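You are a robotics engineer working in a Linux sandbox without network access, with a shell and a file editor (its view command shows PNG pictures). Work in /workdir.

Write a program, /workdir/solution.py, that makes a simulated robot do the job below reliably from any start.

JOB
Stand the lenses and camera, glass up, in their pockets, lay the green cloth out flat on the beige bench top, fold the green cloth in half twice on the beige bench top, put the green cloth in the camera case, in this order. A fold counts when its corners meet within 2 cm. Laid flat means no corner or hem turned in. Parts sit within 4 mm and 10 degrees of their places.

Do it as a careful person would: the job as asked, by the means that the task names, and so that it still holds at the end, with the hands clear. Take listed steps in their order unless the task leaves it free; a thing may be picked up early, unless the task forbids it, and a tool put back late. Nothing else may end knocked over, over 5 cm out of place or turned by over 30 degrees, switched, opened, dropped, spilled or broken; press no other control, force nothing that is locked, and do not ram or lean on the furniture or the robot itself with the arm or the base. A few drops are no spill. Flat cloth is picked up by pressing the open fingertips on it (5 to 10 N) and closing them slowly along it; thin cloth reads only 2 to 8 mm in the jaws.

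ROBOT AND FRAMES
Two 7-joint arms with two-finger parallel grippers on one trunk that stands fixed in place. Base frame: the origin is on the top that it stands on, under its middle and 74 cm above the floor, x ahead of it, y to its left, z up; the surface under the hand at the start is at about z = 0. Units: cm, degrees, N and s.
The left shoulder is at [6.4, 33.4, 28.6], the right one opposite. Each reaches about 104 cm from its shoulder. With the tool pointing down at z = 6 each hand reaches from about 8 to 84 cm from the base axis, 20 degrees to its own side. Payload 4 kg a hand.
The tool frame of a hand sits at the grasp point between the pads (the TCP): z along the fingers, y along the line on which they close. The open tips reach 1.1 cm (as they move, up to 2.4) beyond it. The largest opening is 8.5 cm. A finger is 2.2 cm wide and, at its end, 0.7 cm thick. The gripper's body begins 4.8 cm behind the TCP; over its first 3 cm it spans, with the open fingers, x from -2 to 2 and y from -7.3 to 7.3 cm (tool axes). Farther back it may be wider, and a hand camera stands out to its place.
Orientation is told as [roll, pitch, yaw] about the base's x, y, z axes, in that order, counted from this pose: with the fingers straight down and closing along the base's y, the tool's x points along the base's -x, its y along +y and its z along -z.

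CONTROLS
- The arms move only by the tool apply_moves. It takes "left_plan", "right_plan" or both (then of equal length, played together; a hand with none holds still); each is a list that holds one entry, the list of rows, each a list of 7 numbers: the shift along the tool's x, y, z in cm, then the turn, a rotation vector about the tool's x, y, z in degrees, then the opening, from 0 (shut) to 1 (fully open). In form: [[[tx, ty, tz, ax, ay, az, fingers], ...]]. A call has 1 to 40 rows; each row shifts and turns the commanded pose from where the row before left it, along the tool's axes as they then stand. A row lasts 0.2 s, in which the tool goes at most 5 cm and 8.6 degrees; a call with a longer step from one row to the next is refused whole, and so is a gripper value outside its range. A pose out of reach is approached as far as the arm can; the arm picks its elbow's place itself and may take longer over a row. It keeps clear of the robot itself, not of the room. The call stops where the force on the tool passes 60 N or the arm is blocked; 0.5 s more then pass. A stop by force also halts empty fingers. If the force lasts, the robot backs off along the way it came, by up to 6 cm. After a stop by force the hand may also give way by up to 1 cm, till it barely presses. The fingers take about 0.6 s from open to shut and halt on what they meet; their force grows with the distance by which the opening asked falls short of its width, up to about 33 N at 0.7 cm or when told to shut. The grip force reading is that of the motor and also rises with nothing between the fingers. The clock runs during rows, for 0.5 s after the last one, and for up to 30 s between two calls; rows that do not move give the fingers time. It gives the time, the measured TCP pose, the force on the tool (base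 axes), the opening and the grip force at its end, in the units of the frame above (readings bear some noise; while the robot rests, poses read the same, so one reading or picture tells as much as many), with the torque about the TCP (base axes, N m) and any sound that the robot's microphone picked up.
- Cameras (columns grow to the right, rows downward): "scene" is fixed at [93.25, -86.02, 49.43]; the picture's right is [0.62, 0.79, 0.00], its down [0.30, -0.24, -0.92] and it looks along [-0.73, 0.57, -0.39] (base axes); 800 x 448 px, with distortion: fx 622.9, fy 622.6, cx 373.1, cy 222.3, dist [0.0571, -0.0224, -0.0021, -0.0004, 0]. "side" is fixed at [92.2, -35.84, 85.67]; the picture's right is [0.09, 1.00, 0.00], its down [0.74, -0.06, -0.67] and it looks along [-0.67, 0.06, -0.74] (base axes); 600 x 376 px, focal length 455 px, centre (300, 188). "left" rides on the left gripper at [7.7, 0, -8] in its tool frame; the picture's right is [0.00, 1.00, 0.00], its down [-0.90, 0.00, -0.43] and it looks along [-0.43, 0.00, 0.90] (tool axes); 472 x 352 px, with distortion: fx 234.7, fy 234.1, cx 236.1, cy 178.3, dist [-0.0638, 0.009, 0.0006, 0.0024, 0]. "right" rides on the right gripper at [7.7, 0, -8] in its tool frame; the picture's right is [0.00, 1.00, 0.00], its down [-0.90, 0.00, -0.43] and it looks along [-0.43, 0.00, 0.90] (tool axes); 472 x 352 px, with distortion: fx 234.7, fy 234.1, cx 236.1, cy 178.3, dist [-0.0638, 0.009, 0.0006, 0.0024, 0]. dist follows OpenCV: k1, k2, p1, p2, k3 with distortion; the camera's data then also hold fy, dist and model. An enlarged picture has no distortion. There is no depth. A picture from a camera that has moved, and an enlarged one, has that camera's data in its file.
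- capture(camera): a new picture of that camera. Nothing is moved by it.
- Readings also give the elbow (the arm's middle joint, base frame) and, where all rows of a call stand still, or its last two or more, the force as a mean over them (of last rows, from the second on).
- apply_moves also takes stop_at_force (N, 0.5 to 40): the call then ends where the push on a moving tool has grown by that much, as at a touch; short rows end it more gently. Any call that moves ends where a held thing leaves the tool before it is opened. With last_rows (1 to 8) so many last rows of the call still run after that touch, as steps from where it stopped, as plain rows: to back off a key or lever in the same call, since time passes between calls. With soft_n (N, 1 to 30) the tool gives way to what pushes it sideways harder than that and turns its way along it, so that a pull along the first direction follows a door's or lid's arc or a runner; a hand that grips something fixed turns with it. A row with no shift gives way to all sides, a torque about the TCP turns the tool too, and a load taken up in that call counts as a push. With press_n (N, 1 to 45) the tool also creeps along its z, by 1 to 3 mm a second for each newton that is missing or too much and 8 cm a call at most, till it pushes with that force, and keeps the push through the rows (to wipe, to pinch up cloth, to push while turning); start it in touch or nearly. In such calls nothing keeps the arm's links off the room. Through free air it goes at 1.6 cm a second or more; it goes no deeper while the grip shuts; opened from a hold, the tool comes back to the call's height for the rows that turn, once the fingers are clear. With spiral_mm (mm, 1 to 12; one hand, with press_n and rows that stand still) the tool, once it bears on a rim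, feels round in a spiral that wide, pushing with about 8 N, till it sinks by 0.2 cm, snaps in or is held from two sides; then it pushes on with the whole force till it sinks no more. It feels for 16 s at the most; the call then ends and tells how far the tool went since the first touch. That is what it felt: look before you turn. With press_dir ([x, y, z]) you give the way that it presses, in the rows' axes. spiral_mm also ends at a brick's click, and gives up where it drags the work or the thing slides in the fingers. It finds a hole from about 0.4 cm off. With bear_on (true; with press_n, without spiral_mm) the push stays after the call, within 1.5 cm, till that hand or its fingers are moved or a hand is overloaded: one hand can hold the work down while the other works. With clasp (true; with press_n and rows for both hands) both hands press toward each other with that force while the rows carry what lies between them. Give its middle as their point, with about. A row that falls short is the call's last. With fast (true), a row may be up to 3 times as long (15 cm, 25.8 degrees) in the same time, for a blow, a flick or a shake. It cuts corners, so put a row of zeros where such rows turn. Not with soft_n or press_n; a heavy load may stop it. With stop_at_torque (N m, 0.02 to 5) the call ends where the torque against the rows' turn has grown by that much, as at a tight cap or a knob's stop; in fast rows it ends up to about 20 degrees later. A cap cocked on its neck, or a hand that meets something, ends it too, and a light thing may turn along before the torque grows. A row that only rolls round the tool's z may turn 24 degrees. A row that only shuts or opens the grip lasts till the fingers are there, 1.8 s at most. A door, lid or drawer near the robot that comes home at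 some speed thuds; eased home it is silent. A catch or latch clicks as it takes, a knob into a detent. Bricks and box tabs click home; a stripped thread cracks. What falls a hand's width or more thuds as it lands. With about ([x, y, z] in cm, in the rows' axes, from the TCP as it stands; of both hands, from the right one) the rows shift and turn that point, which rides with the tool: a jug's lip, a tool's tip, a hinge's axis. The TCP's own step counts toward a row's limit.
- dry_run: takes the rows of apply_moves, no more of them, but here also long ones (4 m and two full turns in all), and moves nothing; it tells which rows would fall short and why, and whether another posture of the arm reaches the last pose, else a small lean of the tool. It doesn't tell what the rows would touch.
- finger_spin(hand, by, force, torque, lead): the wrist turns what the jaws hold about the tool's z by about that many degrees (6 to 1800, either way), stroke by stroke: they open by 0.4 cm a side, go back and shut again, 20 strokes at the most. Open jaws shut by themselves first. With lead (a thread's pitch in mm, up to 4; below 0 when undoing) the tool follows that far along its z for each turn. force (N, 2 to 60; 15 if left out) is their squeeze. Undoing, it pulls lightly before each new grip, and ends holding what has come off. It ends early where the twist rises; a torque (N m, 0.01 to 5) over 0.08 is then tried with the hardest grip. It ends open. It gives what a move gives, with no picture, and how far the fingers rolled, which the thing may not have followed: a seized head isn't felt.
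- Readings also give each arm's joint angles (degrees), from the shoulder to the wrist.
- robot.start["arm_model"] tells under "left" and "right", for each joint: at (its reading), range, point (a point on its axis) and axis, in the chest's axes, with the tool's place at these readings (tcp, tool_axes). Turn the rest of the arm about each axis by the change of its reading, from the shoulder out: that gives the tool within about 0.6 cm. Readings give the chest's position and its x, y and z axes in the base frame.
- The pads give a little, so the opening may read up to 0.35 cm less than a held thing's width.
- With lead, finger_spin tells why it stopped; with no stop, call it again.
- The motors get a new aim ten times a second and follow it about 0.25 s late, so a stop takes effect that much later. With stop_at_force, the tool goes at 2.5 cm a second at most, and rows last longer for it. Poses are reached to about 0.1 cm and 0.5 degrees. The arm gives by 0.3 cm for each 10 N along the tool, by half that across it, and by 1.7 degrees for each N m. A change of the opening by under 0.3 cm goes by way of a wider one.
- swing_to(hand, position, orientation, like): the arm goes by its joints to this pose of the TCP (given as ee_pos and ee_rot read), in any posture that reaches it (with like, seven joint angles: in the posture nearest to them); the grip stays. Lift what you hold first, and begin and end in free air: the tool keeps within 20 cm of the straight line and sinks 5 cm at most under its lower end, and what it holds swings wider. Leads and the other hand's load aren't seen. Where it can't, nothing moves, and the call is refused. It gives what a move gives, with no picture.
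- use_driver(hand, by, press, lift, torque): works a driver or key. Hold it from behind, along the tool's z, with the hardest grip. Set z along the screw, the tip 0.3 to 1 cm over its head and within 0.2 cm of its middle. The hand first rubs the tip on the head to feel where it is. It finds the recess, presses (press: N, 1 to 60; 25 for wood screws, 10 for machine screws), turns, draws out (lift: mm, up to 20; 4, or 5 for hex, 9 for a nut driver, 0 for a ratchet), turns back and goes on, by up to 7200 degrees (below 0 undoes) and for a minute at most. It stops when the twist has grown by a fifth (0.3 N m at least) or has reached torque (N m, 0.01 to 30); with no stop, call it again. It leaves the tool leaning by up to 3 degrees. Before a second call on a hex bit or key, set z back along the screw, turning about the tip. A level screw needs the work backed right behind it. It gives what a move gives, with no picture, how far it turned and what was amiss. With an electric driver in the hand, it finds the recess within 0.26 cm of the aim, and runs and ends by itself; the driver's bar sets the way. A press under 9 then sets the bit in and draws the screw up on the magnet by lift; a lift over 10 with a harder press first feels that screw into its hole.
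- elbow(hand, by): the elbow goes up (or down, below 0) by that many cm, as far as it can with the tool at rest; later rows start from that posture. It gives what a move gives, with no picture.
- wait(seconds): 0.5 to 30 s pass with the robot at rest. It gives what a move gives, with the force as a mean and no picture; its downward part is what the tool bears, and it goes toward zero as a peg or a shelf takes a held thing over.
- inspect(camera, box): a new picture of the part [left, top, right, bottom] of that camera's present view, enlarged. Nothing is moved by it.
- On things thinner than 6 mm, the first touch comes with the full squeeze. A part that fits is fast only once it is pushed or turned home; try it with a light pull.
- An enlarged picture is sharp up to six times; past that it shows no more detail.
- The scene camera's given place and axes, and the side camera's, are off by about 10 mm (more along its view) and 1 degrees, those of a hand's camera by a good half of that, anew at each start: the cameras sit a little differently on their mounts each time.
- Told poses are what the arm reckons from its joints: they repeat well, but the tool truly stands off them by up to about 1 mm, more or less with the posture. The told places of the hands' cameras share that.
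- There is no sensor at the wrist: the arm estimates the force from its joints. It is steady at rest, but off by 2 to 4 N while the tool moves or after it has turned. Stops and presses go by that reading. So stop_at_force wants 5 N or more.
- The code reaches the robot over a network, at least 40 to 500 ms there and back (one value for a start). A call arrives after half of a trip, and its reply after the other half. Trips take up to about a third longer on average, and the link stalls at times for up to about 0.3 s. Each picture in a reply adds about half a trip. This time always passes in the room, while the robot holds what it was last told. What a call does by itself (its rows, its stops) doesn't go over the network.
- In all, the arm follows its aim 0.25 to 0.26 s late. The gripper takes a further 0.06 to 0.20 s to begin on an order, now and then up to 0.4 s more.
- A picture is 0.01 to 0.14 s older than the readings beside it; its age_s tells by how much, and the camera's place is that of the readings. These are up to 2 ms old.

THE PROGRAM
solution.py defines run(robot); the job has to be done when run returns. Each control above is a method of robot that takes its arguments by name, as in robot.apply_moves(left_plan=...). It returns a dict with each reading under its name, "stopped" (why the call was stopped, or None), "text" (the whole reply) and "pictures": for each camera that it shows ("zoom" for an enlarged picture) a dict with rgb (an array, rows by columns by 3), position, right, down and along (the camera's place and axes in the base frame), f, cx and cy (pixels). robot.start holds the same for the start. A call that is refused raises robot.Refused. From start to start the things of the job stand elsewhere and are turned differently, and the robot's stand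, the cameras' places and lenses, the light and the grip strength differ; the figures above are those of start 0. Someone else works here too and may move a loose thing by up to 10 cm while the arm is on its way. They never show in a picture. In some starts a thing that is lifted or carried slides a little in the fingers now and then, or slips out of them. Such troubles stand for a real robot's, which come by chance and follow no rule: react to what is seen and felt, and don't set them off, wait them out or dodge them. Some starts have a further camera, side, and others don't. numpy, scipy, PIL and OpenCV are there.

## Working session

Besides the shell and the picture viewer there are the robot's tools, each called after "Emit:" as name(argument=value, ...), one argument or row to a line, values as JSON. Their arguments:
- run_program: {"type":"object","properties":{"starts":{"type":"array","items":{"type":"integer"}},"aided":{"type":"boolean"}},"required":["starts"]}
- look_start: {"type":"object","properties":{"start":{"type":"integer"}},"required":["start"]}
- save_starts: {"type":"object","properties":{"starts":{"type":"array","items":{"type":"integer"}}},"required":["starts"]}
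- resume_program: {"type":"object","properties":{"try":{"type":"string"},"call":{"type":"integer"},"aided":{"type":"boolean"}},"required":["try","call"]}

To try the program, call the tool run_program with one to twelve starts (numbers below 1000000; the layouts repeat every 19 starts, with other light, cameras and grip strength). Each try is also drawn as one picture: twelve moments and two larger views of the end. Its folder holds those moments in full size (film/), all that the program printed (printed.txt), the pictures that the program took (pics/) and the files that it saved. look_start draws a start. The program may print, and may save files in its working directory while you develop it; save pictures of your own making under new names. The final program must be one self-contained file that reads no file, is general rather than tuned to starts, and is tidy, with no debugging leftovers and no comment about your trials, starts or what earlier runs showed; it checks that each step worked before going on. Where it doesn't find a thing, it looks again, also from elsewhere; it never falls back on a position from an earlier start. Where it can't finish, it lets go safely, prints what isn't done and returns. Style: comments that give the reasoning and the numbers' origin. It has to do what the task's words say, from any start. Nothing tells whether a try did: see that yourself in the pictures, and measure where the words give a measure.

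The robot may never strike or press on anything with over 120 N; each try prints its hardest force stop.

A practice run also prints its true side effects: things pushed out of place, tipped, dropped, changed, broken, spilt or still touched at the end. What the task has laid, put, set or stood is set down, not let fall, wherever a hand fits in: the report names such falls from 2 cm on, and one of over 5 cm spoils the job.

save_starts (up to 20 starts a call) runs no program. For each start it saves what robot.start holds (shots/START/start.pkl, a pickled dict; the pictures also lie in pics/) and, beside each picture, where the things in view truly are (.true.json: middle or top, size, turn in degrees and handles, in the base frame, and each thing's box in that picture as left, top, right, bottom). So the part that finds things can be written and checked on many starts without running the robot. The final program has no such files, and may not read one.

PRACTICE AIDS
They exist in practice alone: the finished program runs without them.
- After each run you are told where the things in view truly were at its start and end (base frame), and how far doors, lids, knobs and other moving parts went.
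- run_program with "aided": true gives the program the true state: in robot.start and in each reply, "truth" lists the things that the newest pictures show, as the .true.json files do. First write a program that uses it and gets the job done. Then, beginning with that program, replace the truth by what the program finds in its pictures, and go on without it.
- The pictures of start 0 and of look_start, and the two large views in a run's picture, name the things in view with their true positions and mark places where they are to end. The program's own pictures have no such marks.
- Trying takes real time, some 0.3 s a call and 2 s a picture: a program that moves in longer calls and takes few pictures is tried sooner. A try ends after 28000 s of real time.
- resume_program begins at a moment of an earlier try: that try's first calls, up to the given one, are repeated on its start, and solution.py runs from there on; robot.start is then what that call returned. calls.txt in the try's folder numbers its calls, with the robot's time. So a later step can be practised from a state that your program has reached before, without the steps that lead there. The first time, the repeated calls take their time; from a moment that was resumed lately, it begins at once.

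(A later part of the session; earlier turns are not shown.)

```bash
cd /workdir && cat dev/hook.py dev/restab.py dev/resbase.py dev/exp7.py dev/sum.py dev/u6.py dev/mock.py
```

```text
# ---- dev instrumentation
import time as _t, pickle as _pk
np.set_printoptions(precision=2,suppress=True,linewidth=200)
_T0=_t.time(); _N=[0]; _TR={}; _V=[0]
def log(*a):
    with open('log.txt','a') as f: f.write(' '.join(str(x) for x in a)+'\n')
print=log
_call=Rig.call
def _c(self,name,**k):
    try: r=_call(self,name,**k)
    except Trouble as e:
        log('   ! REFUSED',e); raise
    _N[0]+=1
    for t in r.get('truth',[]):
        if 'centre' in t: _TR[t['name']]=t
    if name not in('capture','inspect','dry_run'):
        hs=[h for h in HANDS if h+'_plan' in k or k.get('hand')==h]
        log('   #%d %.0fs/%.0f %s'%(_N[0],self.state['clock'],_t.time()-_T0,name[:5]),*['%s %s F%s w%.2f g%.0f el%s'%(h[0],np.round(self.pose(h)[0],2),np.round(self.force(h)),self.width(h),self.state[h+'_gripper_force'],np.round(self.state[h+'_elbow'])) for h in hs],(r['stopped'] or '')[:110],*[l for l in r['text'].split('\n') if not l.startswith(('left','right','clock','chest','stopped'))])
    return r
Rig.call=_c
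_look=Rig.look
def _l(self,hand,points=None):
    v=_look(self,hand,points); _V[0]+=1; v.n=_V[0]
    pic=dict(next(iter(self.state['pictures'].values())))
    cv2.imwrite('v%03d.png'%v.n,pic.pop('rgb')[:,:,::-1])
    with open('views.pkl','ab') as f: _pk.dump(dict(n=v.n,pic=pic,hand=hand,pose={h:self.pose(h) for h in HANDS},width={h:self.width(h) for h in HANDS},mount=self.mount[hand].copy(),truth=dict(_TR),call=_N[0]),f)
    log('   view',v.n,hand,'#%d'%_N[0])
    return v
Rig.look=_l
def snap(rig,cam='side'):
    if cam in rig.robot.start['pictures']: rig.call('capture',camera=cam)
def cl():
    t=_TR.get('green cloth')
    if t: log('CLOTH',t['own_corners'],t['top_z'],t['lies_open'],{k:v for k,v in t.items() if k not in('name','centre','corners','own_corners','top_z','lies_open')} or '')
    return t
_LAY={0: [27.1, -67.5], 1: [28.1, -77.1], 2: [24.6, -73.0], 3: [23.2, -37.6], 4: [26.1, -71.9], 5: [21.8, -78.6], 6: [28.1, -74.6], 7: [28.6, -42.7], 8: [22.5, -44.7], 9: [24.8, -38.3], 10: [24.9, -75.2], 11: [27.0, -72.6], 12: [28.9, -43.8], 13: [28.2, -78.8], 14: [22.5, -39.7], 15: [24.3, -77.2], 16: [18.4, -73.6], 17: [23.0, -74.4], 18: [18.5, -43.6]}
def layout():
    c=_TR['green cloth']['centre'][:2]
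    return min(_LAY,key=lambda k:length(np.subtract(_LAY[k],c)))

_RES=[('011_start0', 106, [39.12, -42.42, 37.27, 39.94, 8.53, 29.89], {'left': [0.173, 0.05, 0.681, -0.315, -0.268, -0.226], 'right': [0.057, -0.554, -0.132, -0.402, -0.009, -0.049]}, [36.54, -9.01, 0.01], [35.9, -41.7, 0.2]), ('011_start0', 130, [42.72, -43.65, 36.72, 39.97, 8.52, 29.83], {'left': [0.173, 0.05, 0.681, -0.315, -0.268, -0.226], 'right': [0.057, -0.554, -0.132, -0.402, -0.009, -0.049]}, [36.54, -9.01, 0.01], [37.6, -39.2, 0.1]), ('011_start0', 154, [39.52, -46.0, 30.0, 39.91, 8.44, 29.96], {'left': [0.173, 0.05, 0.681, -0.315, -0.268, -0.226], 'right': [0.057, -0.554, -0.132, -0.402, -0.009, -0.049]}, [36.54, -9.01, 0.01], [37.6, -43.1, 0.2]), ('011_start0', 177, [38.35, -32.0, 36.82, 39.93, 8.52, 29.98], {'left': [0.173, 0.05, 0.681, -0.315, -0.268, -0.226], 'right': [0.057, -0.554, -0.132, -0.402, -0.009, -0.049]}, [36.54, -9.01, 0.01], [34.7, -33.0, 1.5]), ('011_start5', 75, [38.96, -42.54, 37.32, 39.9, 8.69, 29.83], {'left': [0.276, -0.048, -0.053, -0.237, 0.313, 0.068], 'right': [0.08, 0.3, -1.497, 0.057, 0.162, 0.557]}, [36.53, -9.01, 0.03], [32.8, -41.3, 0.2]), ('011_start5', 104, [42.47, -43.83, 36.87, 39.95, 8.55, 29.99], {'left': [0.276, -0.048, -0.053, -0.237, 0.313, 0.068], 'right': [0.08, 0.3, -1.497, 0.057, 0.162, 0.557]}, [36.53, -9.01, 0.03], [37.6, -40.8, 0.1]), ('011_start5', 128, [39.48, -46.31, 30.1, 39.88, 8.4, 29.98], {'left': [0.276, -0.048, -0.053, -0.237, 0.313, 0.068], 'right': [0.08, 0.3, -1.497, 0.057, 0.162, 0.557]}, [36.53, -9.01, 0.03], [37.4, -43.4, 0.2]), ('011_start5', 151, [39.8, -31.62, 36.83, 39.93, 8.49, 30.04], {'left': [0.276, -0.048, -0.053, -0.237, 0.313, 0.068], 'right': [0.08, 0.3, -1.497, 0.057, 0.162, 0.557]}, [36.53, -9.01, 0.03], [34.9, -31.1,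 2.3]), ('011_start6', 78, [38.96, -42.45, 37.39, 39.92, 8.52, 30.08], {'left': [0.547, 0.052, 0.074, -0.593, 0.067, -0.318], 'right': [0.115, 0.187, -0.45, 0.253, 0.723, 0.045]}, [36.51, -8.96, 0.23], [37.7, -41.8, 0.1]), ('011_start6', 99, [42.76, -43.47, 36.7, 39.94, 8.51, 30.09], {'left': [0.547, 0.052, 0.074, -0.593, 0.067, -0.318], 'right': [0.115, 0.187, -0.45, 0.253, 0.723, 0.045]}, [36.51, -8.96, 0.23], [38.7, -39.8, 0.1]), ('011_start6', 123, [39.18, -45.7, 30.14, 40.02, 8.5, 29.93], {'left': [0.547, 0.052, 0.074, -0.593, 0.067, -0.318], 'right': [0.115, 0.187, -0.45, 0.253, 0.723, 0.045]}, [36.51, -8.96, 0.23], [37.5, -42.9, 0.1]), ('011_start6', 143, [40.46, -32.95, 18.57, 40.02, 8.5, 30.13], {'left': [0.547, 0.052, 0.074, -0.593, 0.067, -0.318], 'right': [0.115, 0.187, -0.45, 0.253, 0.723, 0.045]}, [36.51, -8.96, 0.23], [42.4, -33.2, 0.3]), ('011_start7', 74, [44.45, -35.12, 36.85, 40.01, 14.95, 29.91], {'left': [0.734, 0.353, 0.253, -0.113, -0.129, -0.655], 'right': [-0.21, -0.446, -0.273, -0.359, -0.184, -0.04]}, [36.51, 21.05, 0.14], [36.4, -35.3, 0.1]), ('011_start7', 98, [42.96, -35.05, 36.82, 40.08, 14.99, 29.94], {'left': [0.734, 0.353, 0.253, -0.113, -0.129, -0.655], 'right': [-0.21, -0.446, -0.273, -0.359, -0.184, -0.04]}, [36.51, 21.05, 0.14], [37.6, -32.8, 0.1]), ('011_start7', 122, [43.96, -35.41, 30.44, 39.91, 15.04, 29.9], {'left': [0.734, 0.353, 0.253, -0.113, -0.129, -0.655], 'right': [-0.21, -0.446, -0.273, -0.359, -0.184, -0.04]}, [36.51, 21.05, 0.14], [46.2, -35.1, 0.2]), ('011_start7', 135, [37.7, -26.51, 17.97, 39.91, 15.03, 29.9], {'left': [0.734, 0.353, 0.253, -0.113, -0.129, -0.655], 'right': [-0.21, -0.446, -0.273, -0.359, -0.184, -0.04]}, [36.51, 21.05, 0.14], [42.5, -27.2, 0.3]), ('012_start19', 321, [41.97, -45.22, 36.76, 39.96, 7.47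, 30.16], {'left': [-0.075, 0.362, 0.727, 0.217, 0.443, -0.058], 'right': [0.161, 0.232, -0.551, 0.354, -0.255, -0.212]}, [36.55, -8.99, -0.03], [37.1, -41.1, 0.1]), ('012_start19', 341, [39.38, -46.68, 30.11, 39.94, 7.55, 29.96], {'left': [-0.075, 0.362, 0.727, 0.217, 0.443, -0.058], 'right': [0.161, 0.232, -0.551, 0.354, -0.255, -0.212]}, [36.55, -8.99, -0.03], [37.2, -43.8, 0.1]), ('012_start20', 310, [41.67, -44.93, 36.83, 40.06, 7.48, 29.96], {'left': [0.654, 0.301, -0.412, -0.584, 0.285, -0.606], 'right': [0.063, -0.311, -0.155, 0.214, 0.55, -0.157]}, [36.53, -8.96, 0.19], [34.9, -40.8, 0.2]), ('012_start20', 336, [41.8, -45.06, 36.67, 40.11, 7.41, 30.04], {'left': [0.654, 0.301, -0.412, -0.584, 0.285, -0.606], 'right': [0.063, -0.311, -0.155, 0.214, 0.55, -0.157]}, [36.53, -8.96, 0.19], [37.6, -41.8, 0.1]), ('012_start21', 75, [41.75, -45.11, 36.85, 39.93, 7.44, 30.07], {'left': [0.347, -0.585, -0.345, -0.132, -0.31, 0.591], 'right': [-0.422, 0.272, -0.624, 0.231, -0.136, 0.304]}, [36.56, -9.01, 0.0], [37.2, -40.6, 0.1]), ('012_start21', 95, [39.47, -46.0, 30.02, 40.13, 7.52, 29.9], {'left': [0.347, -0.585, -0.345, -0.132, -0.31, 0.591], 'right': [-0.422, 0.272, -0.624, 0.231, -0.136, 0.304]}, [36.56, -9.01, 0.0], [37.3, -43.4, 0.2]), ('012_start21', 119, [38.37, -32.35, 36.83, 40.11, 7.54, 29.9], {'left': [0.347, -0.585, -0.345, -0.132, -0.31, 0.591], 'right': [-0.422, 0.272, -0.624, 0.231, -0.136, 0.304]}, [36.56, -9.01, 0.0], [34.4, -32.9, 1.7]), ('012_start22', 199, [42.51, -34.9, 36.76, 40.06, 14.98, 29.97], {'left': [-0.779, -0.233, -1.166, -0.443, -0.131, 0.169], 'right': [0.074, 0.211, -0.557, -0.125, -0.385, -0.142]}, [36.56, 21.0, -0.06], [37.1, -34.4, 0.1]), ('012_start22', 264, [42.55, -35.18, 36.84, 39.99, 15.1, 29.96], {'left': [-0.779, -0.233, -1.166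, -0.443, -0.131, 0.169], 'right': [0.074, 0.211, -0.557, -0.125, -0.385, -0.142]}, [36.56, 21.0, -0.06], [37.9, -34.5, 0.1]), ('012_start22', 284, [44.11, -34.79, 30.44, 40.09, 15.01, 30.03], {'left': [-0.779, -0.233, -1.166, -0.443, -0.131, 0.169], 'right': [0.074, 0.211, -0.557, -0.125, -0.385, -0.142]}, [36.56, 21.0, -0.06], [46.2, -34.7, 0.1]), ('012_start22', 297, [36.7, -26.57, 19.95, 40.09, 15.01, 30.03], {'left': [-0.779, -0.233, -1.166, -0.443, -0.131, 0.169], 'right': [0.074, 0.211, -0.557, -0.125, -0.385, -0.142]}, [36.56, 21.0, -0.06], [45.4, -26.8, 0.6]), ('012_start23', 201, [41.93, -45.02, 36.76, 40.0, 7.48, 29.98], {'left': [0.206, -0.371, 0.476, -0.938, -0.691, 0.07], 'right': [0.338, -0.277, -0.625, -0.541, -0.102, 1.073]}, [36.55, -8.96, 0.21], [36.3, -39.9, 0.1]), ('012_start23', 221, [39.77, -45.9, 30.07, 39.97, 7.58, 29.96], {'left': [0.206, -0.371, 0.476, -0.938, -0.691, 0.07], 'right': [0.338, -0.277, -0.625, -0.541, -0.102, 1.073]}, [36.55, -8.96, 0.21], [37.7, -42.8, 0.2]), ('012_start23', 241, [39.38, -32.3, 20.53, 40.29, 7.46, 30.02], {'left': [0.206, -0.371, 0.476, -0.938, -0.691, 0.07], 'right': [0.338, -0.277, -0.625, -0.541, -0.102, 1.073]}, [36.55, -8.96, 0.21], [42.4, -33.6, 0.3]), ('012_start24', 88, [42.06, -45.06, 36.77, 40.09, 7.46, 29.91], {'left': [-0.111, -0.665, 0.569, -0.194, -0.392, 0.191], 'right': [0.071, 0.116, 0.215, -0.342, -0.359, -0.261]}, [36.52, -8.99, 0.05], [36.0, -40.3, 0.2]), ('012_start24', 129, [42.11, -45.1, 36.75, 40.07, 7.48, 30.05], {'left': [-0.111, -0.665, 0.569, -0.194, -0.392, 0.191], 'right': [0.071, 0.116, 0.215, -0.342, -0.359, -0.261]}, [36.52, -8.99, 0.05], [34.8, -40.1, 0.2]), ('012_start24', 171, [42.07, -45.26, 36.89, 39.99, 7.42, 30.12], {'left': [-0.111, -0.665, 0.569, -0.194, -0.392, 0.191], 'right':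 [0.071, 0.116, 0.215, -0.342, -0.359, -0.261]}, [36.52, -8.99, 0.05], [35.4, -39.2, 0.2]), ('012_start24', 176, [40.89, -43.24, 36.69, 39.9, 7.45, 29.89], {'left': [-0.111, -0.665, 0.569, -0.194, -0.392, 0.191], 'right': [0.071, 0.116, 0.215, -0.342, -0.359, -0.261]}, [36.52, -8.99, 0.05], [35.4, -39.2, 0.2]), ('012_start24', 181, [41.05, -43.12, 36.82, 40.02, 7.61, 30.0], {'left': [-0.111, -0.665, 0.569, -0.194, -0.392, 0.191], 'right': [0.071, 0.116, 0.215, -0.342, -0.359, -0.261]}, [36.52, -8.99, 0.05], [35.4, -39.2, 0.2]), ('012_start24', 226, [42.16, -45.08, 36.69, 40.06, 7.37, 30.09], {'left': [-0.111, -0.665, 0.569, -0.194, -0.392, 0.191], 'right': [0.071, 0.116, 0.215, -0.342, -0.359, -0.261]}, [36.52, -8.99, 0.05], [34.8, -40.5, 0.2]), ('012_start24', 231, [40.32, -43.6, 36.89, 39.99, 7.54, 30.0], {'left': [-0.111, -0.665, 0.569, -0.194, -0.392, 0.191], 'right': [0.071, 0.116, 0.215, -0.342, -0.359, -0.261]}, [36.52, -8.99, 0.05], [34.8, -40.5, 0.2]), ('012_start24', 236, [40.35, -43.66, 36.79, 40.01, 7.53, 30.14], {'left': [-0.111, -0.665, 0.569, -0.194, -0.392, 0.191], 'right': [0.071, 0.116, 0.215, -0.342, -0.359, -0.261]}, [36.52, -8.99, 0.05], [34.8, -40.5, 0.2]), ('012_start25', 172, [41.74, -44.96, 36.84, 40.13, 7.51, 29.9], {'left': [-0.056, -0.089, -0.48, -0.456, -0.2, -0.796], 'right': [-0.19, -0.304, 0.21, -0.791, 0.039, -0.176]}, [36.54, -8.97, 0.05], [37.7, -40.8, 0.1]), ('012_start25', 192, [39.36, -46.27, 30.08, 40.0, 7.49, 30.0], {'left': [-0.056, -0.089, -0.48, -0.456, -0.2, -0.796], 'right': [-0.19, -0.304, 0.21, -0.791, 0.039, -0.176]}, [36.54, -8.97, 0.05], [37.5, -42.7, 0.2]), ('012_start25', 264, [41.71, -45.17, 36.8, 39.97, 7.44, 30.12], {'left': [-0.056, -0.089, -0.48, -0.456, -0.2, -0.796], 'right': [-0.19, -0.304, 0.21, -0.791, 0.039,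 -0.176]}, [36.54, -8.97, 0.05], [36.2, -36.4, 0.3]), ('012_start25', 289, [40.4, -37.69, 36.8, 40.03, 7.47, 30.06], {'left': [-0.056, -0.089, -0.48, -0.456, -0.2, -0.796], 'right': [-0.19, -0.304, 0.21, -0.791, 0.039, -0.176]}, [36.54, -8.97, 0.05], [36.2, -36.4, 0.3]), ('012_start26', 74, [42.35, -34.96, 36.79, 39.79, 15.07, 30.09], {'left': [0.716, -0.109, -1.434, -0.297, -0.01, 0.16], 'right': [-0.07, -0.195, -0.466, -0.43, -0.026, -0.672]}, [36.54, 21.02, 0.12], [36.3, -32.8, 0.1]), ('012_start26', 103, [42.31, -34.99, 36.83, 39.93, 15.08, 30.04], {'left': [0.716, -0.109, -1.434, -0.297, -0.01, 0.16], 'right': [-0.07, -0.195, -0.466, -0.43, -0.026, -0.672]}, [36.54, 21.02, 0.12], [37.5, -35.3, 0.1]), ('012_start26', 124, [42.31, -35.0, 36.86, 40.04, 14.94, 30.02], {'left': [0.716, -0.109, -1.434, -0.297, -0.01, 0.16], 'right': [-0.07, -0.195, -0.466, -0.43, -0.026, -0.672]}, [36.54, 21.02, 0.12], [37.4, -37.1, 0.1]), ('012_start26', 177, [42.32, -35.05, 36.87, 40.03, 14.98, 30.01], {'left': [0.716, -0.109, -1.434, -0.297, -0.01, 0.16], 'right': [-0.07, -0.195, -0.466, -0.43, -0.026, -0.672]}, [36.54, 21.02, 0.12], [36.6, -33.9, 0.1]), ('012_start26', 240, [42.26, -35.16, 37.0, 39.99, 15.01, 30.01], {'left': [0.716, -0.109, -1.434, -0.297, -0.01, 0.16], 'right': [-0.07, -0.195, -0.466, -0.43, -0.026, -0.672]}, [36.54, 21.02, 0.12], [35.8, -34.4, 0.2]), ('012_start26', 261, [42.33, -35.08, 36.89, 40.04, 15.07, 29.95], {'left': [0.716, -0.109, -1.434, -0.297, -0.01, 0.16], 'right': [-0.07, -0.195, -0.466, -0.43, -0.026, -0.672]}, [36.54, 21.02, 0.12], [38.7, -32.7, 0.1]), ('012_start26', 291, [42.35, -35.07, 36.77, 39.97, 15.04, 29.99], {'left': [0.716, -0.109, -1.434, -0.297, -0.01, 0.16], 'right': [-0.07, -0.195, -0.466, -0.43, -0.026, -0.672]}, [36.54, 21.02, 0.12],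 [36.3, -35.5, 0.1]), ('012_start27', 79, [42.45, -35.01, 36.71, 40.01, 14.96, 29.97], {'left': [0.291, 0.325, 0.832, 0.194, 0.181, 0.121], 'right': [0.27, -0.031, -1.48, -0.309, -0.08, -0.256]}, [36.54, 21.04, 0.16], [37.2, -34.1, 0.1]), ('012_start27', 111, [42.29, -35.05, 36.83, 39.95, 15.02, 30.02], {'left': [0.291, 0.325, 0.832, 0.194, 0.181, 0.121], 'right': [0.27, -0.031, -1.48, -0.309, -0.08, -0.256]}, [36.54, 21.04, 0.16], [37.8, -34.5, 0.1]), ('012_start27', 139, [42.28, -35.01, 36.74, 40.06, 14.87, 30.06], {'left': [0.291, 0.325, 0.832, 0.194, 0.181, 0.121], 'right': [0.27, -0.031, -1.48, -0.309, -0.08, -0.256]}, [36.54, 21.04, 0.16], [38.6, -34.9, 0.1]), ('012_start27', 181, [42.2, -35.04, 36.96, 39.98, 14.89, 30.06], {'left': [0.291, 0.325, 0.832, 0.194, 0.181, 0.121], 'right': [0.27, -0.031, -1.48, -0.309, -0.08, -0.256]}, [36.54, 21.04, 0.16], [35.8, -34.8, 0.2]), ('012_start27', 204, [42.44, -35.08, 36.81, 40.05, 14.92, 29.99], {'left': [0.291, 0.325, 0.832, 0.194, 0.181, 0.121], 'right': [0.27, -0.031, -1.48, -0.309, -0.08, -0.256]}, [36.54, 21.04, 0.16], [37.5, -34.3, 0.2]), ('012_start27', 225, [42.24, -34.91, 36.79, 40.11, 14.93, 29.85], {'left': [0.291, 0.325, 0.832, 0.194, 0.181, 0.121], 'right': [0.27, -0.031, -1.48, -0.309, -0.08, -0.256]}, [36.54, 21.04, 0.16], [38.6, -36.5, 0.1]), ('012_start27', 270, [42.33, -35.21, 36.94, 40.09, 14.95, 29.96], {'left': [0.291, 0.325, 0.832, 0.194, 0.181, 0.121], 'right': [0.27, -0.031, -1.48, -0.309, -0.08, -0.256]}, [36.54, 21.04, 0.16], [36.9, -34.9, 0.1]), ('012_start27', 293, [42.26, -35.02, 36.87, 40.11, 14.92, 30.19], {'left': [0.291, 0.325, 0.832, 0.194, 0.181, 0.121], 'right': [0.27, -0.031, -1.48, -0.309, -0.08, -0.256]}, [36.54, 21.04, 0.16], [37.9, -34.0, 0.2]), ('012_start28', 131, [42.41, -35.03,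 36.71, 40.13, 14.96, 30.1], {'left': [0.37, -0.718, -0.212, -0.468, 0.103, -0.151], 'right': [0.213, 0.033, -0.284, 0.071, 0.089, 0.098]}, [36.6, 21.11, 0.37], [37.3, -35.5, 0.1]), ('012_start28', 151, [44.11, -34.82, 30.46, 40.04, 14.89, 30.1], {'left': [0.37, -0.718, -0.212, -0.468, 0.103, -0.151], 'right': [0.213, 0.033, -0.284, 0.071, 0.089, 0.098]}, [36.6, 21.11, 0.37], [46.4, -34.7, 0.1]), ('012_start28', 165, [36.63, -26.41, 19.97, 40.04, 14.88, 30.11], {'left': [0.37, -0.718, -0.212, -0.468, 0.103, -0.151], 'right': [0.213, 0.033, -0.284, 0.071, 0.089, 0.098]}, [36.6, 21.11, 0.37], [44.6, -26.9, 0.4]), ('012_start29', 91, [41.85, -45.2, 36.86, 39.8, 7.5, 30.01], {'left': [0.034, -0.155, 0.968, -0.291, -0.644, 0.26], 'right': [-0.154, 0.534, -0.441, 0.214, 0.541, 0.589]}, [36.55, -8.99, -0.04], [37.0, -39.9, 0.1]), ('012_start29', 96, [41.76, -42.99, 36.84, 40.09, 7.5, 29.98], {'left': [0.034, -0.155, 0.968, -0.291, -0.644, 0.26], 'right': [-0.154, 0.534, -0.441, 0.214, 0.541, 0.589]}, [36.55, -8.99, -0.04], [37.0, -39.9, 0.1]), ('012_start29', 101, [41.71, -43.1, 36.82, 40.01, 7.51, 29.91], {'left': [0.034, -0.155, 0.968, -0.291, -0.644, 0.26], 'right': [-0.154, 0.534, -0.441, 0.214, 0.541, 0.589]}, [36.55, -8.99, -0.04], [37.0, -39.9, 0.1]), ('012_start29', 187, [41.74, -45.1, 36.8, 40.06, 7.52, 29.84], {'left': [0.034, -0.155, 0.968, -0.291, -0.644, 0.26], 'right': [-0.154, 0.534, -0.441, 0.214, 0.541, 0.589]}, [36.55, -8.99, -0.04], [37.3, -42.7, 0.1]), ('012_start29', 207, [39.45, -46.29, 30.05, 40.04, 7.47, 30.03], {'left': [0.034, -0.155, 0.968, -0.291, -0.644, 0.26], 'right': [-0.154, 0.534, -0.441, 0.214, 0.541, 0.589]}, [36.55, -8.99, -0.04], [37.5, -43.5, 0.1]), ('012_start29', 231, [39.95, -31.07, 36.8, 40.08, 7.48, 30.01], {'left': [0.034, -0.155, 0.968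, -0.291, -0.644, 0.26], 'right': [-0.154, 0.534, -0.441, 0.214, 0.541, 0.589]}, [36.55, -8.99, -0.04], [35.9, -32.1, 2.1]), ('012_start30', 75, [41.95, -45.17, 36.81, 39.99, 7.52, 29.96], {'left': [-0.077, 0.559, -0.423, -0.066, -0.501, -0.134], 'right': [-0.349, 0.086, -0.803, -0.056, -0.036, 0.294]}, [36.51, -9.0, -0.05], [35.7, -41.0, 0.1]), ('012_start30', 80, [40.99, -44.04, 36.77, 40.0, 7.53, 30.01], {'left': [-0.077, 0.559, -0.423, -0.066, -0.501, -0.134], 'right': [-0.349, 0.086, -0.803, -0.056, -0.036, 0.294]}, [36.51, -9.0, -0.05], [35.7, -41.0, 0.1]), ('012_start30', 85, [41.01, -43.98, 36.82, 39.81, 7.57, 29.99], {'left': [-0.077, 0.559, -0.423, -0.066, -0.501, -0.134], 'right': [-0.349, 0.086, -0.803, -0.056, -0.036, 0.294]}, [36.51, -9.0, -0.05], [35.7, -41.0, 0.1]), ('012_start30', 212, [41.84, -45.19, 36.83, 40.04, 7.45, 30.02], {'left': [-0.077, 0.559, -0.423, -0.066, -0.501, -0.134], 'right': [-0.349, 0.086, -0.803, -0.056, -0.036, 0.294]}, [36.51, -9.0, -0.05], [37.2, -41.4, 0.1]), ('012_start30', 234, [41.68, -45.06, 36.87, 39.9, 7.56, 30.08], {'left': [-0.077, 0.559, -0.423, -0.066, -0.501, -0.134], 'right': [-0.349, 0.086, -0.803, -0.056, -0.036, 0.294]}, [36.51, -9.0, -0.05], [38.1, -42.1, 0.1]), ('012_start30', 254, [44.09, -43.16, 30.4, 39.95, 7.43, 30.0], {'left': [-0.077, 0.559, -0.423, -0.066, -0.501, -0.134], 'right': [-0.349, 0.086, -0.803, -0.056, -0.036, 0.294]}, [36.51, -9.0, -0.05], [46.3, -42.1, 0.2])]

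class _R:
    def __init__(s,robot): s._r=robot; s.start=dict(robot.start); s.Refused=robot.Refused
    def __getattr__(s,n): return getattr(s._r,n)
_FIX={}; _Z=[0]
def zoom(rig,p,half=20,cam=None,tag=''):
    cam=cam or 'scene'
    if cam not in _FIX:
        try: _FIX[cam]=rig.call('capture',camera=cam)['pictures'][cam]
        except Trouble: _FIX[cam]=None
    c=_FIX[cam]
    if c is None: return
    d=np.asarray(p,float)-c['position']; z=d@c['along']; u=c['f']*(d@c['right'])/z+c['cx']; v=c['f']*(d@c['down'])/z+c['cy']; h=half*c['f']/z
    H,W=c['rgb'].shape[:2]; u=np.clip(u,h,W-h); v=np.clip(v,.7*h,H-.7*h)
    r=rig.call('inspect',camera=cam,box=[int(u-h),int(v-.7*h),int(u+h),int(v+.7*h)])
    _Z[0]+=1; cv2.imwrite('z%02d_%s.png'%(_Z[0],tag),r['pictures']['zoom']['rgb'][:,:,::-1]); log('   zoom',_Z[0],tag); cl()
def resumed(robot):
    key=np.r_[robot.start['right_ee_pos'],robot.start['left_ee_pos']]
    for t in robot.start.get('truth',[]):
        if 'centre' in t: _TR[t['name']]=t
    cc=_TR['green cloth']['centre']
    e=min(_RES,key=lambda e:length(key-e[2])+length(np.subtract(cc,e[5])))
    log('RESUMED',e[0],e[1],length(key-e[2]),length(np.subtract(cc,e[5]))); cl()
    r=_R(robot); r.start['pictures']=dict(robot.start['pictures']); r.start['pictures']['left']=robot.capture(camera='left')['pictures']['left']; _N[0]=e[1]+1
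    rig=Rig(r); scene=Scene(rig); scene.case=Case(*e[4])
    for h in HANDS: rig.mount[h][:]=e[3][h]
    v=rig.first_view['right']
    return e[0],rig,scene,Outline(v,cloth_rim(v))
def run(robot):
    import traceback
    try: go(robot)
    except SystemExit: pass
    except Exception: log('EXC',traceback.format_exc())
def report(f,name,stage):
    f.stage=stage; o=f.survey(); t=cl(); c,g=o.corners(); k=np.array(t['own_corners'])
    D=np.sort(length(k[:,None]-k),axis=1)
    log('SURVEY',name,'->',f.judge(o),'miss %.1f'%(D[:,1].max() if stage==FLAT else D.max()),'area %.0f'%o.area,'gaps',g,'sides',length(c-np.roll(c,-1,0)),'wav %.2f'%o.waviness(c),c[:,:2].round(1).tolist())
    return o

def ridge_log(F,hand):
    F.rig.call('capture',camera='scene'); t=cl(); k=np.array(t['own_corners']); log('RIDGE',hand,np.sort(length((k-F.tip(hand))[:,:2])))
_pinch=Fingers.pinch
def _p(self,hand,pinch,pose):
    _pinch(self,hand,pinch,pose)
    if not pinch.at_edge: ridge_log(self,hand)
Fingers.pinch=_p
class X(Folding):
    ROUNDS=9
    def hanging(self):
        if self.last in('halve','quarter','pack'): zoom(self.rig,sum(map(self.fingers.tip,HANDS))/2-7*UP,22,tag=self.last)
        else: self.rig.call('capture',camera='scene'); cl()
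    def judge(self,o):
        s=Folding.judge(self,o); t=cl(); c,g=o.corners(); k=np.array(t['own_corners']); D=np.sort(length(k[:,None]-k),axis=1)
        log('SURVEY',self.last,'->',s,'miss %.1f'%(D[:,1].max() if self.last=='halve' else D.max()),'area %.0f'%o.area,'gaps',g,'sides',length(c-np.roll(c,-1,0)),'wav %.2f'%o.waviness(c),c[:,:2].round(1).tolist())
        if s==0 and self.last in('quarter','pack') or s==0 and _t.time()-_T0>1500: raise SystemExit
        return s
    last='heap'
def _w(n):
    def f(self,*a):
        self.last=n; return getattr(Folding,n)(self,*a)
    setattr(X,n,f)
for n in 'shake_out lay_again halve quarter pack put_down'.split(): _w(n)
def go(robot):
    for t in robot.start.get('truth',[]):
        if 'centre' in t: _TR[t['name']]=t
    rig=Rig(robot); scene=Scene(rig); scene.get_bearings(); f=X(scene)
    rig.call('capture',camera='scene'); i=layout()%12
    f.fingers.RIDGE_PRESS=(8,14)[i%2]; f.R2=(5.2,6.5)[i//2%2]; f.T_BITE=(2.0,2.8,2.0)[i//4]; f.LEFT_YAW=(135,165,105)[i%3]
    log('VARIANT',f.fingers.RIDGE_PRESS,f.R2,f.T_BITE,f.LEFT_YAW)
    f.run(); log('END',f.stage)
import sys,re,glob
for d in sorted(glob.glob(f'/workdir/runs/{sys.argv[1]}_start*'),key=lambda d:int(d.split('start')[1])):
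    s=d.split('start')[1]
    if len(sys.argv)>2 and s not in sys.argv[2:]: continue
    out=[]; op=''
    for l in open(d+'/log.txt'):
        if l.startswith('VARIANT'): out.append(l[8:].strip()+' ::')
        if l.startswith('CLOTH'): op=l.split(']]')[1].split()[1]
        if l.startswith('Looking'): out.append('!'+l[15:48].strip())
        if l.startswith(('tail','apex')): out.append(l[0]+re.search(r'angle=np.float64\((\d+)',l)[1])
        if l.startswith('stretched'): out.append('s%.0f'%float(l.split()[1]))
        if l.startswith('regrip'): out.append('^')
        if l.startswith('pinch'): w=l.split(); out.append(w[1][0].upper()+('' if float(w[3])>14 else '(%d)'%float(w[3])) if float(w[2])>0.04 else w[1][0])
        if l.startswith('SURVEY'): w=l.split(); out.append(f'[{w[1][:4]}>{w[3]} {op}'+(' m'+w[5] if w[1] in('halve','quarter','pack') else '')+']')
        if l.startswith(('EXC','END')): out.append(l[:12].strip())
    print(s,' '.join(out))
# per start: survey before, hanging zoom, survey after, for a step
from dv import *
import re
step=sys.argv[2]; ims=[]
def top(v,half):
    t=v.truth['green cloth']; c=t['centre']; sc=125/half; r=ortho(v,c,half,sc); r=np.clip(r*(200/np.percentile(r,90)),0,255).astype(np.uint8)
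    for q in t['own_corners']: dots(r,[(q[1]-c[1]+half)*sc,(q[0]-c[0]+half)*sc],r=1.5)
    return r
for s in sys.argv[3:]:
    d=f'/workdir/runs/{sys.argv[1]}_start{s}'; V=views(d.split('/')[-1]); z=None
    for l in open(d+'/log.txt'):
        m=re.match(r'\s+view (\d+)',l)
        if m: n=int(m[1])
        m=re.match(r'\s+zoom (\d+) (\w+)',l)
        if m: z=d+'/z%02d_%s.png'%(int(m[1]),m[2])
        if l.startswith('SURVEY '+step):
            a=top(V[prev],14 if step=='pack' else 22); cv2.putText(a,s,(3,12),0,0.45,(0,0,255),1); ims.append(a)
            if z and step in z:
                im=cv2.imread(z); h,w=im.shape[:2]; im=im[:,(w-h)//2:(w+h)//2]; ims.append(np.clip(im*(230/np.percentile(im,85)),0,255).astype(np.uint8))
            ims.append(top(V[n],14 if step in('pack','quarter') else 22))
        if l.startswith('SURVEY'): prev=n
mont(ims,'/workdir/dev/m.png',6,250,250)
# kinematic stand-in: checks that the cloth code runs, and its strain / clearance along every row
import sys,os; os.chdir('/tmp')
src=open('/workdir/solution.py').read(); exec(compile(src,'solution.py','exec'))
import builtins; P=builtins.print
CY=float(sys.argv[1]); LAY=int(sys.argv[2]); layout=lambda:LAY
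def log(*a):
    if str(a[0]).startswith(('EXC','Look','VARI','END','SURV','The','Not','All')) or len(sys.argv)>3: P(*a[:4] if a[0]=='SURVEY' else a)
print=log
class R:
    class Refused(Exception): pass
    def __init__(s):
        s.p={'left':(np.array([33,41,36.]),tool_axes(190)),'right':(np.array([33,-54,36.]),tool_axes(140))}; s.w={h:8.5 for h in HANDS}
        pic=dict(rgb=np.zeros((352,472,3),np.uint8),f=235,cx=236,cy=176); s.pics={'left':pic,'right':pic,'zoom':pic}; s.start=s.st(); s.n=0
    def st(s):
        d=dict(stopped=None,text='',clock=0,pictures=s.pics)
        for h in HANDS: d.update({h+'_ee_pos':s.p[h][0],h+'_ee_rot':Rotation.from_matrix(s.p[h][1]@DOWN).as_euler('xyz',degrees=True),h+'_width':max(s.w[h],.2),h+'_force':np.zeros(3),h+'_elbow':[0,0,99],h+'_gripper_force':30})
        return d
    def capture(s,**k): return s.st()
    inspect=capture
    def apply_moves(s,**k):
        n=len(next(v for a,v in k.items() if a.endswith('plan'))[0]); worst={h:0 for h in HANDS}; gap=99; room=99; s.n+=1; q={}
        for i in range(n):
            for h in HANDS:
                if h+'_plan' in k:
                    r=np.array(k[h+'_plan'][0][i]); p,a=s.p[h]; assert length(r[:3])<=5 and length(r[3:6])<=8.6,r
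                    s.p[h]=p+a@r[:3],a@turn(r[3:6],length(r[3:6])); s.w[h]=r[6]*8.5
                    if strain(h,*s.p[h])>worst[h]: worst[h]=strain(h,*s.p[h]); q[h]=(s.p[h][0].round(),np.round(posture(h,*s.p[h])) if worst[h]<9 else None)
                    room=min(room,REL.room(posed(hand_skin(round(s.w[h],1)),s.p[h]),0.2))
            gap=min(gap,clearance(*[arm_balls(h,*s.p[h],s.w[h]) for h in HANDS]))
        for h in HANDS:
            if h+'_plan' in k and s.w[h]==0 and abs(sum(r[5] for r in k[h+'_plan'][0]))>60: P('  roll',s.n,h,round(sum(r[5] for r in k[h+'_plan'][0])))
        if max(worst.values())>1.02 or gap<2 or room<-0.1:
            import traceback
            P('  !',s.n,[f.name for f in traceback.extract_stack()[3:-4]][-4:],{h:(round(w,2),*q[h]) for h,w in worst.items() if w>1.02},'gap %.1f room %.1f'%(gap,room))
        return s.st()
Rig.look=_look
def gb(self):
    global REL
    self.case=Case(36.5,CY,0); self.parts={n:self.seat(n) for n in SHAPES}; REL=self.relief()
Scene.get_bearings=gb; Scene.check_pockets=Scene.measure_case=lambda *a:None; Stowing.run=lambda s:None
front_edge=lambda *a:57.5
Outline.shift_in=lambda *a:np.zeros(3)
class FV:
    size=np.array([9999,9999])
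    def on_plane(s,r,z): return np.c_[r-200,np.zeros(len(r))]
def poly(c):
    c=np.array(c,float)[:,:2]; return Outline(FV(),np.vstack([np.linspace(a,b,int(length(b-a)*10),endpoint=False) for a,b in zip(c,np.roll(c,-1,0))])+200)
S=dict(n=0,poly=[(15,CY-70),(30,CY-72),(40,CY-60),(22,CY-56)])
_rel=Fingers.release
def rel(self,hands,*a,**k):
    hands=list(hands); l,r=self.tip('left'),self.tip('right'); u=unit(at_height(r-l,0)); w=np.cross(UP,u); S['n']+=1; n=S['n']; m=(l+r)/2
    if len(hands)==1 and n>1: m=r; u=heading(-90); w=heading(0)
    W,D=(35.1,31) if n==2 else (35.1,35.1) if n<4 else (35.1,17.4) if n==4 else (17.4,17.2)
    S['poly']=[l,r,l+20*u+27*w] if n==1 else [m+a*W/2*u+(b*D-1.6)*w for a,b in ((-1,0),(1,0),(1,1),(-1,1))]
    _rel(self,hands,*a,**k)
Fingers.release=rel
_see=Folding.see; cloth_rim=lambda v:None
def see(self,hand,m,d):
    _see(self,hand,m,d)
    if hand=='left': t=self.fingers.tip('right'); return poly([t,t+(21,4,0),t+(27,12,0),t+(18,15,0)])
    return poly(S['poly'])
Folding.see=see
zoom=lambda *a,**k:None
cl=lambda:dict(own_corners=np.zeros((4,3)))
run(R())
```

```bash
cd /workdir && cat src/f_stow.py
```

```text
# ---------------------------------------------------------------- standing the parts in their pockets

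Grip = collections.namedtuple("Grip", "pose width spin slant")
Shift = collections.namedtuple("Shift", "cost hand part grip opening goal goal_pose bent_back")


def follow(pose, old, new):
    """The tool pose that stands to the part new as pose stands to old."""
    if old.name == CAMERA:
        turned = new.axes @ old.axes.T
    else:  # a lens is the same all round
        turned = turn(np.cross(old.axis, new.axis), np.degrees(np.arccos(min(old.axis @ new.axis, 1))))
    return new.middle + turned @ (pose[0] - old.middle), turned @ pose[1]


def grips(part):
    """The ways to hold a part across its axis: spun about it, and slanted from it."""
    if part.name == CAMERA:
        spins = np.arange(0, 360, 90)
    else:
        spins = bearing(part.axes[2]) + np.arange(0, 360, 15)  # the first closes level
    for spin in spins:
        width = 2 * (CAMERA_HALF_LENGTH if part.name == CAMERA and spin % 180 else part.radius)
        for slant in (0, 12, -12, 24, -24, 50, 56, 62, 90, -90, 145):
            own = turn(UP, spin) @ turn([0, 1, 0], slant) @ DOWN
            cos, sin = abs(own[2, 2]), abs(own[2, 0])
            # The axis crosses the pads at depth under the glass; the tips reach on beyond it.
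            if abs(slant) < 30:  # the pads' corners stay 0.35 cm off the foam once it is seated
                beyond = 0.8
                depth = min(Case.POCKET_Z + part.height - Case.FOAM_Z - 0.35, 2.6) - beyond * cos - 1.1 * sin
            else:  # and 0.3 cm off the bench while it lies
                beyond = np.clip((part.radius - 0.3 - 1.1 * cos) / sin, 0.3, 1.0)
                depth = part.height / 2 - 0.2
            p = (part.height / 2 - depth) * UP + (beyond - tip_reach(width)) * own[:, 2]
            yield Grip((part.to_base(p), part.axes @ own), width, spin, slant)


def pose_cost(hand, pose, opening, relief, bent_back=False):
    """Small for an easy pose with room all round the hand, 100 or more for an impossible one."""
    load = strain(hand, *pose, bent_back)
    if load > 1.05:
        return 100.0
    points = posed(hand_skin(opening), pose)
    if relief.room(points, 0.2) < 0.15 or relief.cramped(points):
        return 100.0
    return (2 * load + 60 * max(load - 0.92, 0) + 4 * (relief.room(points, 0.6) < 0.15)
            + 1.5 * (relief.room(points, 1.2) < 0.15))


class Stowing:
    """Stands the lenses and the camera in their pockets."""

    def __init__(self, scene):
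        self.scene, self.rig = scene, scene.rig
        self.failures = collections.Counter()
        self.held = self.held_at = None  # the part in the fingers, and the tool's pose when it was there

    def run(self):
        scene, shift, focus = self.scene, None, None
        for _ in range(16):  # four parts, each stood up first, and as many tries again
            try:
                if focus is not None:
                    let_go(self.rig)
                if shift and (focus is not None or scene.seated(shift.part.name)):
                    scene.check_pockets(shift.hand)
                if len(scene.parts) < len(SHAPES):
                    self.search(shift.goal.middle if shift and focus is None else focus)
                focus = None
                shifts = [self.plan(part) for name, part in scene.parts.items() if not scene.seated(name)]
                if not any(shifts):
                    return
                # Far pockets first, so that nothing is carried over a filled one.
                shift = min(filter(None, shifts),
                            key=lambda shift: shift.cost + 3 * list(SHAPES).index(shift.part.name))
                self.carry_out(shift)
            except Trouble as trouble:
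                print(f"Looking again: {trouble}")
                focus = at_height(self.rig.pose(shift.hand if shift else "left")[0], 2)
                scene.parts = {name: part for name, part in scene.parts.items() if scene.seated(name)}
                if shift:
                    self.failures[shift.part.name, shift.hand, shift.grip.slant] += 1

    def search(self, focus):
        """Looks for the missing parts: round focus if given, beside the case, then farther off."""
        scene = self.scene
        spots = [scene.case.to_base([x, y, 2]) for x, y in ((4, 22), (2, 0), (0, 42), (2, -25), (-14, 15))]
        for spot in spots if focus is None else [focus, *spots]:
            hand = "left" if spot[1] > -20 else "right"
            scene.park(OTHER[hand])
            views = [scene.look_at(hand, spot, 33, 24, toward, twist)
                     for toward, twist in ((-80, 50), (180, 0), (80, -50))]
            missing = [name for name in SHAPES if name not in scene.parts]
            scene.parts.update(find_parts(missing, views, scene.case, (max(spot[0] - 26, 8), spot[1] - 20),
                                          (58, spot[1] + 20), scene.parts.values()))
            print("found", {name: (part.middle, round(part.tilt)) for name, part in scene.parts.items()})
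            if len(scene.parts) == len(SHAPES):
                return

    def plan(self, part):
        """The best way to take a part to its pocket; failing that, to put it on a free spot in a
        handier pose; or None."""
        case, relief = self.scene.case, self.scene.relief(without=part.name)
        picks = []
        for hand, grip in itertools.product(HANDS, grips(part)):
            cost, opening = min((pose_cost(hand, grip.pose, grip.width + spare, relief) + fine, grip.width + spare)
                                for spare, fine in ((2.2, 0), (1.2, 1)))
            if cost < 100:
                cost += abs(grip.slant) / 8 + 4 * self.failures[part.name, hand, grip.slant]
                picks.append((cost, hand, grip, opening))
        picks.sort(key=lambda pick: pick[0])

        def shift(pick, spot, yaw, pitch):
            cost, hand, grip, opening = pick
            axes = turn(UP, yaw) @ turn([0, 1, 0], pitch) @ DOWN
            held = part.carried(grip.pose, (np.zeros(3), axes))
            goal = Part(part.name, spot - UP * (skin(part.name, 0.6)[0] @ held.axes[2]).min(), held.axes)
            pose = goal.middle - held.middle, axes
            cost += pose_cost(hand, pose, grip.width + 1.2, relief, pitch > 30) + length(spot - part.middle) / 15
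            # One that has to lie is handiest with its glass away from the robot.
            cost += (goal.tilt > 45) * (30 - 10 * goal.axis[0])
            return Shift(cost, hand, part, grip, opening, goal, pose, bool(pitch > 30))

        shifts = [shift(pick, case.pocket(part.name), case.pose[2] + pick[2].spin + yaw, pick[2].slant)
                  for pick in picks if abs(pick[2].slant) < 30
                  for yaw in range(0, 360, 180 if part.name == CAMERA else 20)]
        if all(option.cost >= 100 for option in shifts):
            shifts = [shift(pick, spot, easy_yaw(pick[1], spot) + yaw, pitch)
                      for spot in self.free_spots(relief) for pick in picks[:10]
                      for pitch in pick[2].slant - np.array([-90, 0, 90]) if -30 < pitch < 65
                      for yaw in ((0,) if pitch > 30 else (-90, -45, 0, 45, 90))]
        return min((option for option in shifts if option.cost < 100), key=lambda option: option.cost,
                   default=None)

    def free_spots(self, relief):
        """Level spots in and beside the case, with room for the hand round them."""
        case = self.scene.case
        for spot in case.to_base(plane_grid((-3, -21), (13, 34), 3.0, 0).reshape(-1, 3)):
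            ground = case.height(spot + circle(2.9, 0, 12))
            spot[2] = ground.max()
            if np.ptp(ground) == 0 and relief.room(spot[None], 4.6) > -1.0 and spot[0] < 50:
                yield spot

    def carry_out(self, shift):
        scene, rig, hand, goal = self.scene, self.rig, shift.hand, shift.goal
        print("shift", goal.name, hand, shift.cost, shift.grip.slant, shift.opening, goal.middle)
        scene.park(OTHER[hand])
        self.pick_up(shift)
        del scene.parts[goal.name]
        if shift.bent_back:
            self.carry(hand, (shift.goal_pose[0], tool_axes(easy_yaw(hand, goal.middle))))
        if within(scene.case.to_own(goal.middle), *Case.FOAM):
            goal = self.insert(shift)
        else:
            self.carry(hand, shift.goal_pose)
            if self.lower(hand, goal, 0.0) > 1.0:
                raise Trouble(f"something is in the way of the {goal.name}")
        rig.move({hand: [(*rig.pose(hand), rig.width(hand) + 1.3)]}, speed=4, rest=1)
        rig.move({hand: [raised(rig.pose(hand), 4.5)]}, speed=8)
        scene.parts[goal.name] = goal

    def load(self, hand):
        """The held part, in the base frame."""
        return self.held.carried(self.held_at, self.rig.pose(hand))

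    def pick_up(self, shift):
        """Takes a last look from just above the part and grips it."""
        scene, rig, hand, part = self.scene, self.rig, shift.hand, shift.part
        scene.travel(hand, raised(shift.grip.pose, 3.0), shift.opening)
        view = rig.look(hand, box_points(part.middle, 3.2))
        seen, share = refit_part(part, view, scene.hiding(view, part), on_support(scene.case), all_round(0.35))
        print("close", seen.middle, seen.middle - part.middle, seen.tilt, share)
        if share < 0.65 or seen.axis @ part.axis < 0.9:
            raise Trouble(f"the {part.name} isn't where it was")
        pose = follow(shift.grip.pose, part, seen)
        rig.glide({hand: [(at_height(pose[0], rig.pose(hand)[0][2] - 0.5), pose[1]), pose]},
                  speed=2.5, stop_at_force=9)
        rig.move({hand: [(*pose, shift.grip.width - 1.2)]}, speed=4, rest=2)
        if not -0.6 < rig.width(hand) - shift.grip.width < 0.25:
            raise Trouble(f"the fingers didn't close on the {part.name}")
        self.held, self.held_at = seen, pose

    def carry(self, hand, pose):
        """Takes the held part to above a pose. Carried low, it falls little if it slips."""
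        rig = self.rig
        p, axes = rig.pose(hand)
        points = np.vstack([hand_skin(round(rig.width(hand), 1)), (np.vstack(self.load(hand).bodies()) - p) @ axes])
        rig.glide({hand: low_way(hand, (p, axes), pose, points, self.scene.relief(), 1.4)}, speed=12, rest=1)
        rig.raise_elbow(hand)

    def measure_held(self, hand):
        """Finds where the part really is in the fingers. It can slide and swivel between the pads,
        mostly downward, but stays midway between them and square to them."""
        held = self.load(hand)
        view = self.rig.look(hand, box_points(held.middle, 3.2))
        across = view.tool[1][:, 1]
        level = np.cross(across, UP)

        def pads(part):
            off = part.middle - held.middle
            return [3 * off @ across, 2 * off @ level, 0.5 * off[2], 6 * part.axis @ across]

        starts = [np.r_[side * level - down * UP, swivel * across] for down in (0, 0.4, 0.8, 1.3)
                  for side, swivel in ((0, 0), (0, -1.2), (0, 1.2), (0.4, 0), (-0.4, 0))]
        seen, share = refit_part(held, view, view.fingers(), pads, starts)
        print("held", seen.middle, seen.middle - held.middle, seen.tilt, share)
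        if share < 0.6:
            raise Trouble(f"the {held.name} has turned in the fingers")
        self.held, self.held_at = seen, view.tool

    def lower(self, hand, goal, depth):
        """Lowers the held part to goal, which lies in a hole of that depth, till it meets something.
        Gives how far (cm) it stays above."""
        rig = self.rig
        self.measure_held(hand)
        pose = follow(rig.pose(hand), self.held, goal)
        mouth = raised(pose, depth + 0.5)
        rig.glide({hand: [raised(mouth, max(rig.pose(hand)[0][2] - mouth[0][2], 0)), mouth]}, speed=6, rest=1)
        rig.move({hand: [raised(pose, -0.1)]}, speed=2, stop_at_force=9)
        if rig.width(hand) < rig.opening[hand] + 0.5:
            raise Trouble(f"the {goal.name} has slipped out")
        if depth and abs(rig.pose(hand)[0][2] - pose[0][2] - depth) < 0.4:  # it sits on the rim
            rig.move({hand: [rig.pose(hand)]}, press_n=9, spiral_mm=3, press_dir=(-pose[1][2]).tolist())
        print("short", rig.pose(hand)[0][2] - pose[0][2])
        return rig.pose(hand)[0][2] - pose[0][2]

    def insert(self, shift):
        """Stands the held part in its pocket. Both are measured from one posture just before, so
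        that the arm's errors cancel."""
        scene, rig, hand = self.scene, self.rig, shift.hand
        planned_for = scene.case.origin, scene.case.axes

        def goal():
            return shift.goal.carried(planned_for, (scene.case.origin, scene.case.axes))

        for _ in range(3):
            self.carry(hand, follow(shift.goal_pose, shift.goal, goal()))
            case, share = fit_case([rig.look(hand)], [scene.case], [self.load(hand), *scene.parts.values()])
            print("case near", case.pose, share)
            if share > 0.8 and length(case.pocket(shift.part.name) - scene.case.pocket(shift.part.name)) < 0.6:
                scene.follow_case(case)
                if self.lower(hand, goal(), Case.FOAM_Z - Case.POCKET_Z) < 0.6:
                    return goal()
            rig.move({hand: [raised(rig.pose(hand), 8)]}, speed=6)
            scene.measure_case(hand)
        raise Trouble(f"the {shift.part.name} doesn't go into its pocket")


def let_go(rig):
    """Lowers whatever a hand holds till it rests, opens the hand and lifts it clear."""
    for hand in HANDS:
        p, axes = rig.pose(hand)
        if rig.width(hand) > rig.opening[hand] + 0.5:
            rig.move({hand: [(at_height(p, 2.0), axes)]}, speed=2.5, stop_at_force=7)
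        if rig.opening[hand] < FULL_OPENING:
            rig.move({hand: [(*rig.pose(hand), min(rig.width(hand) + 1.5, FULL_OPENING))]}, speed=4, rest=1)
            rig.move({hand: [raised(rig.pose(hand), 8)]}, speed=10)
```

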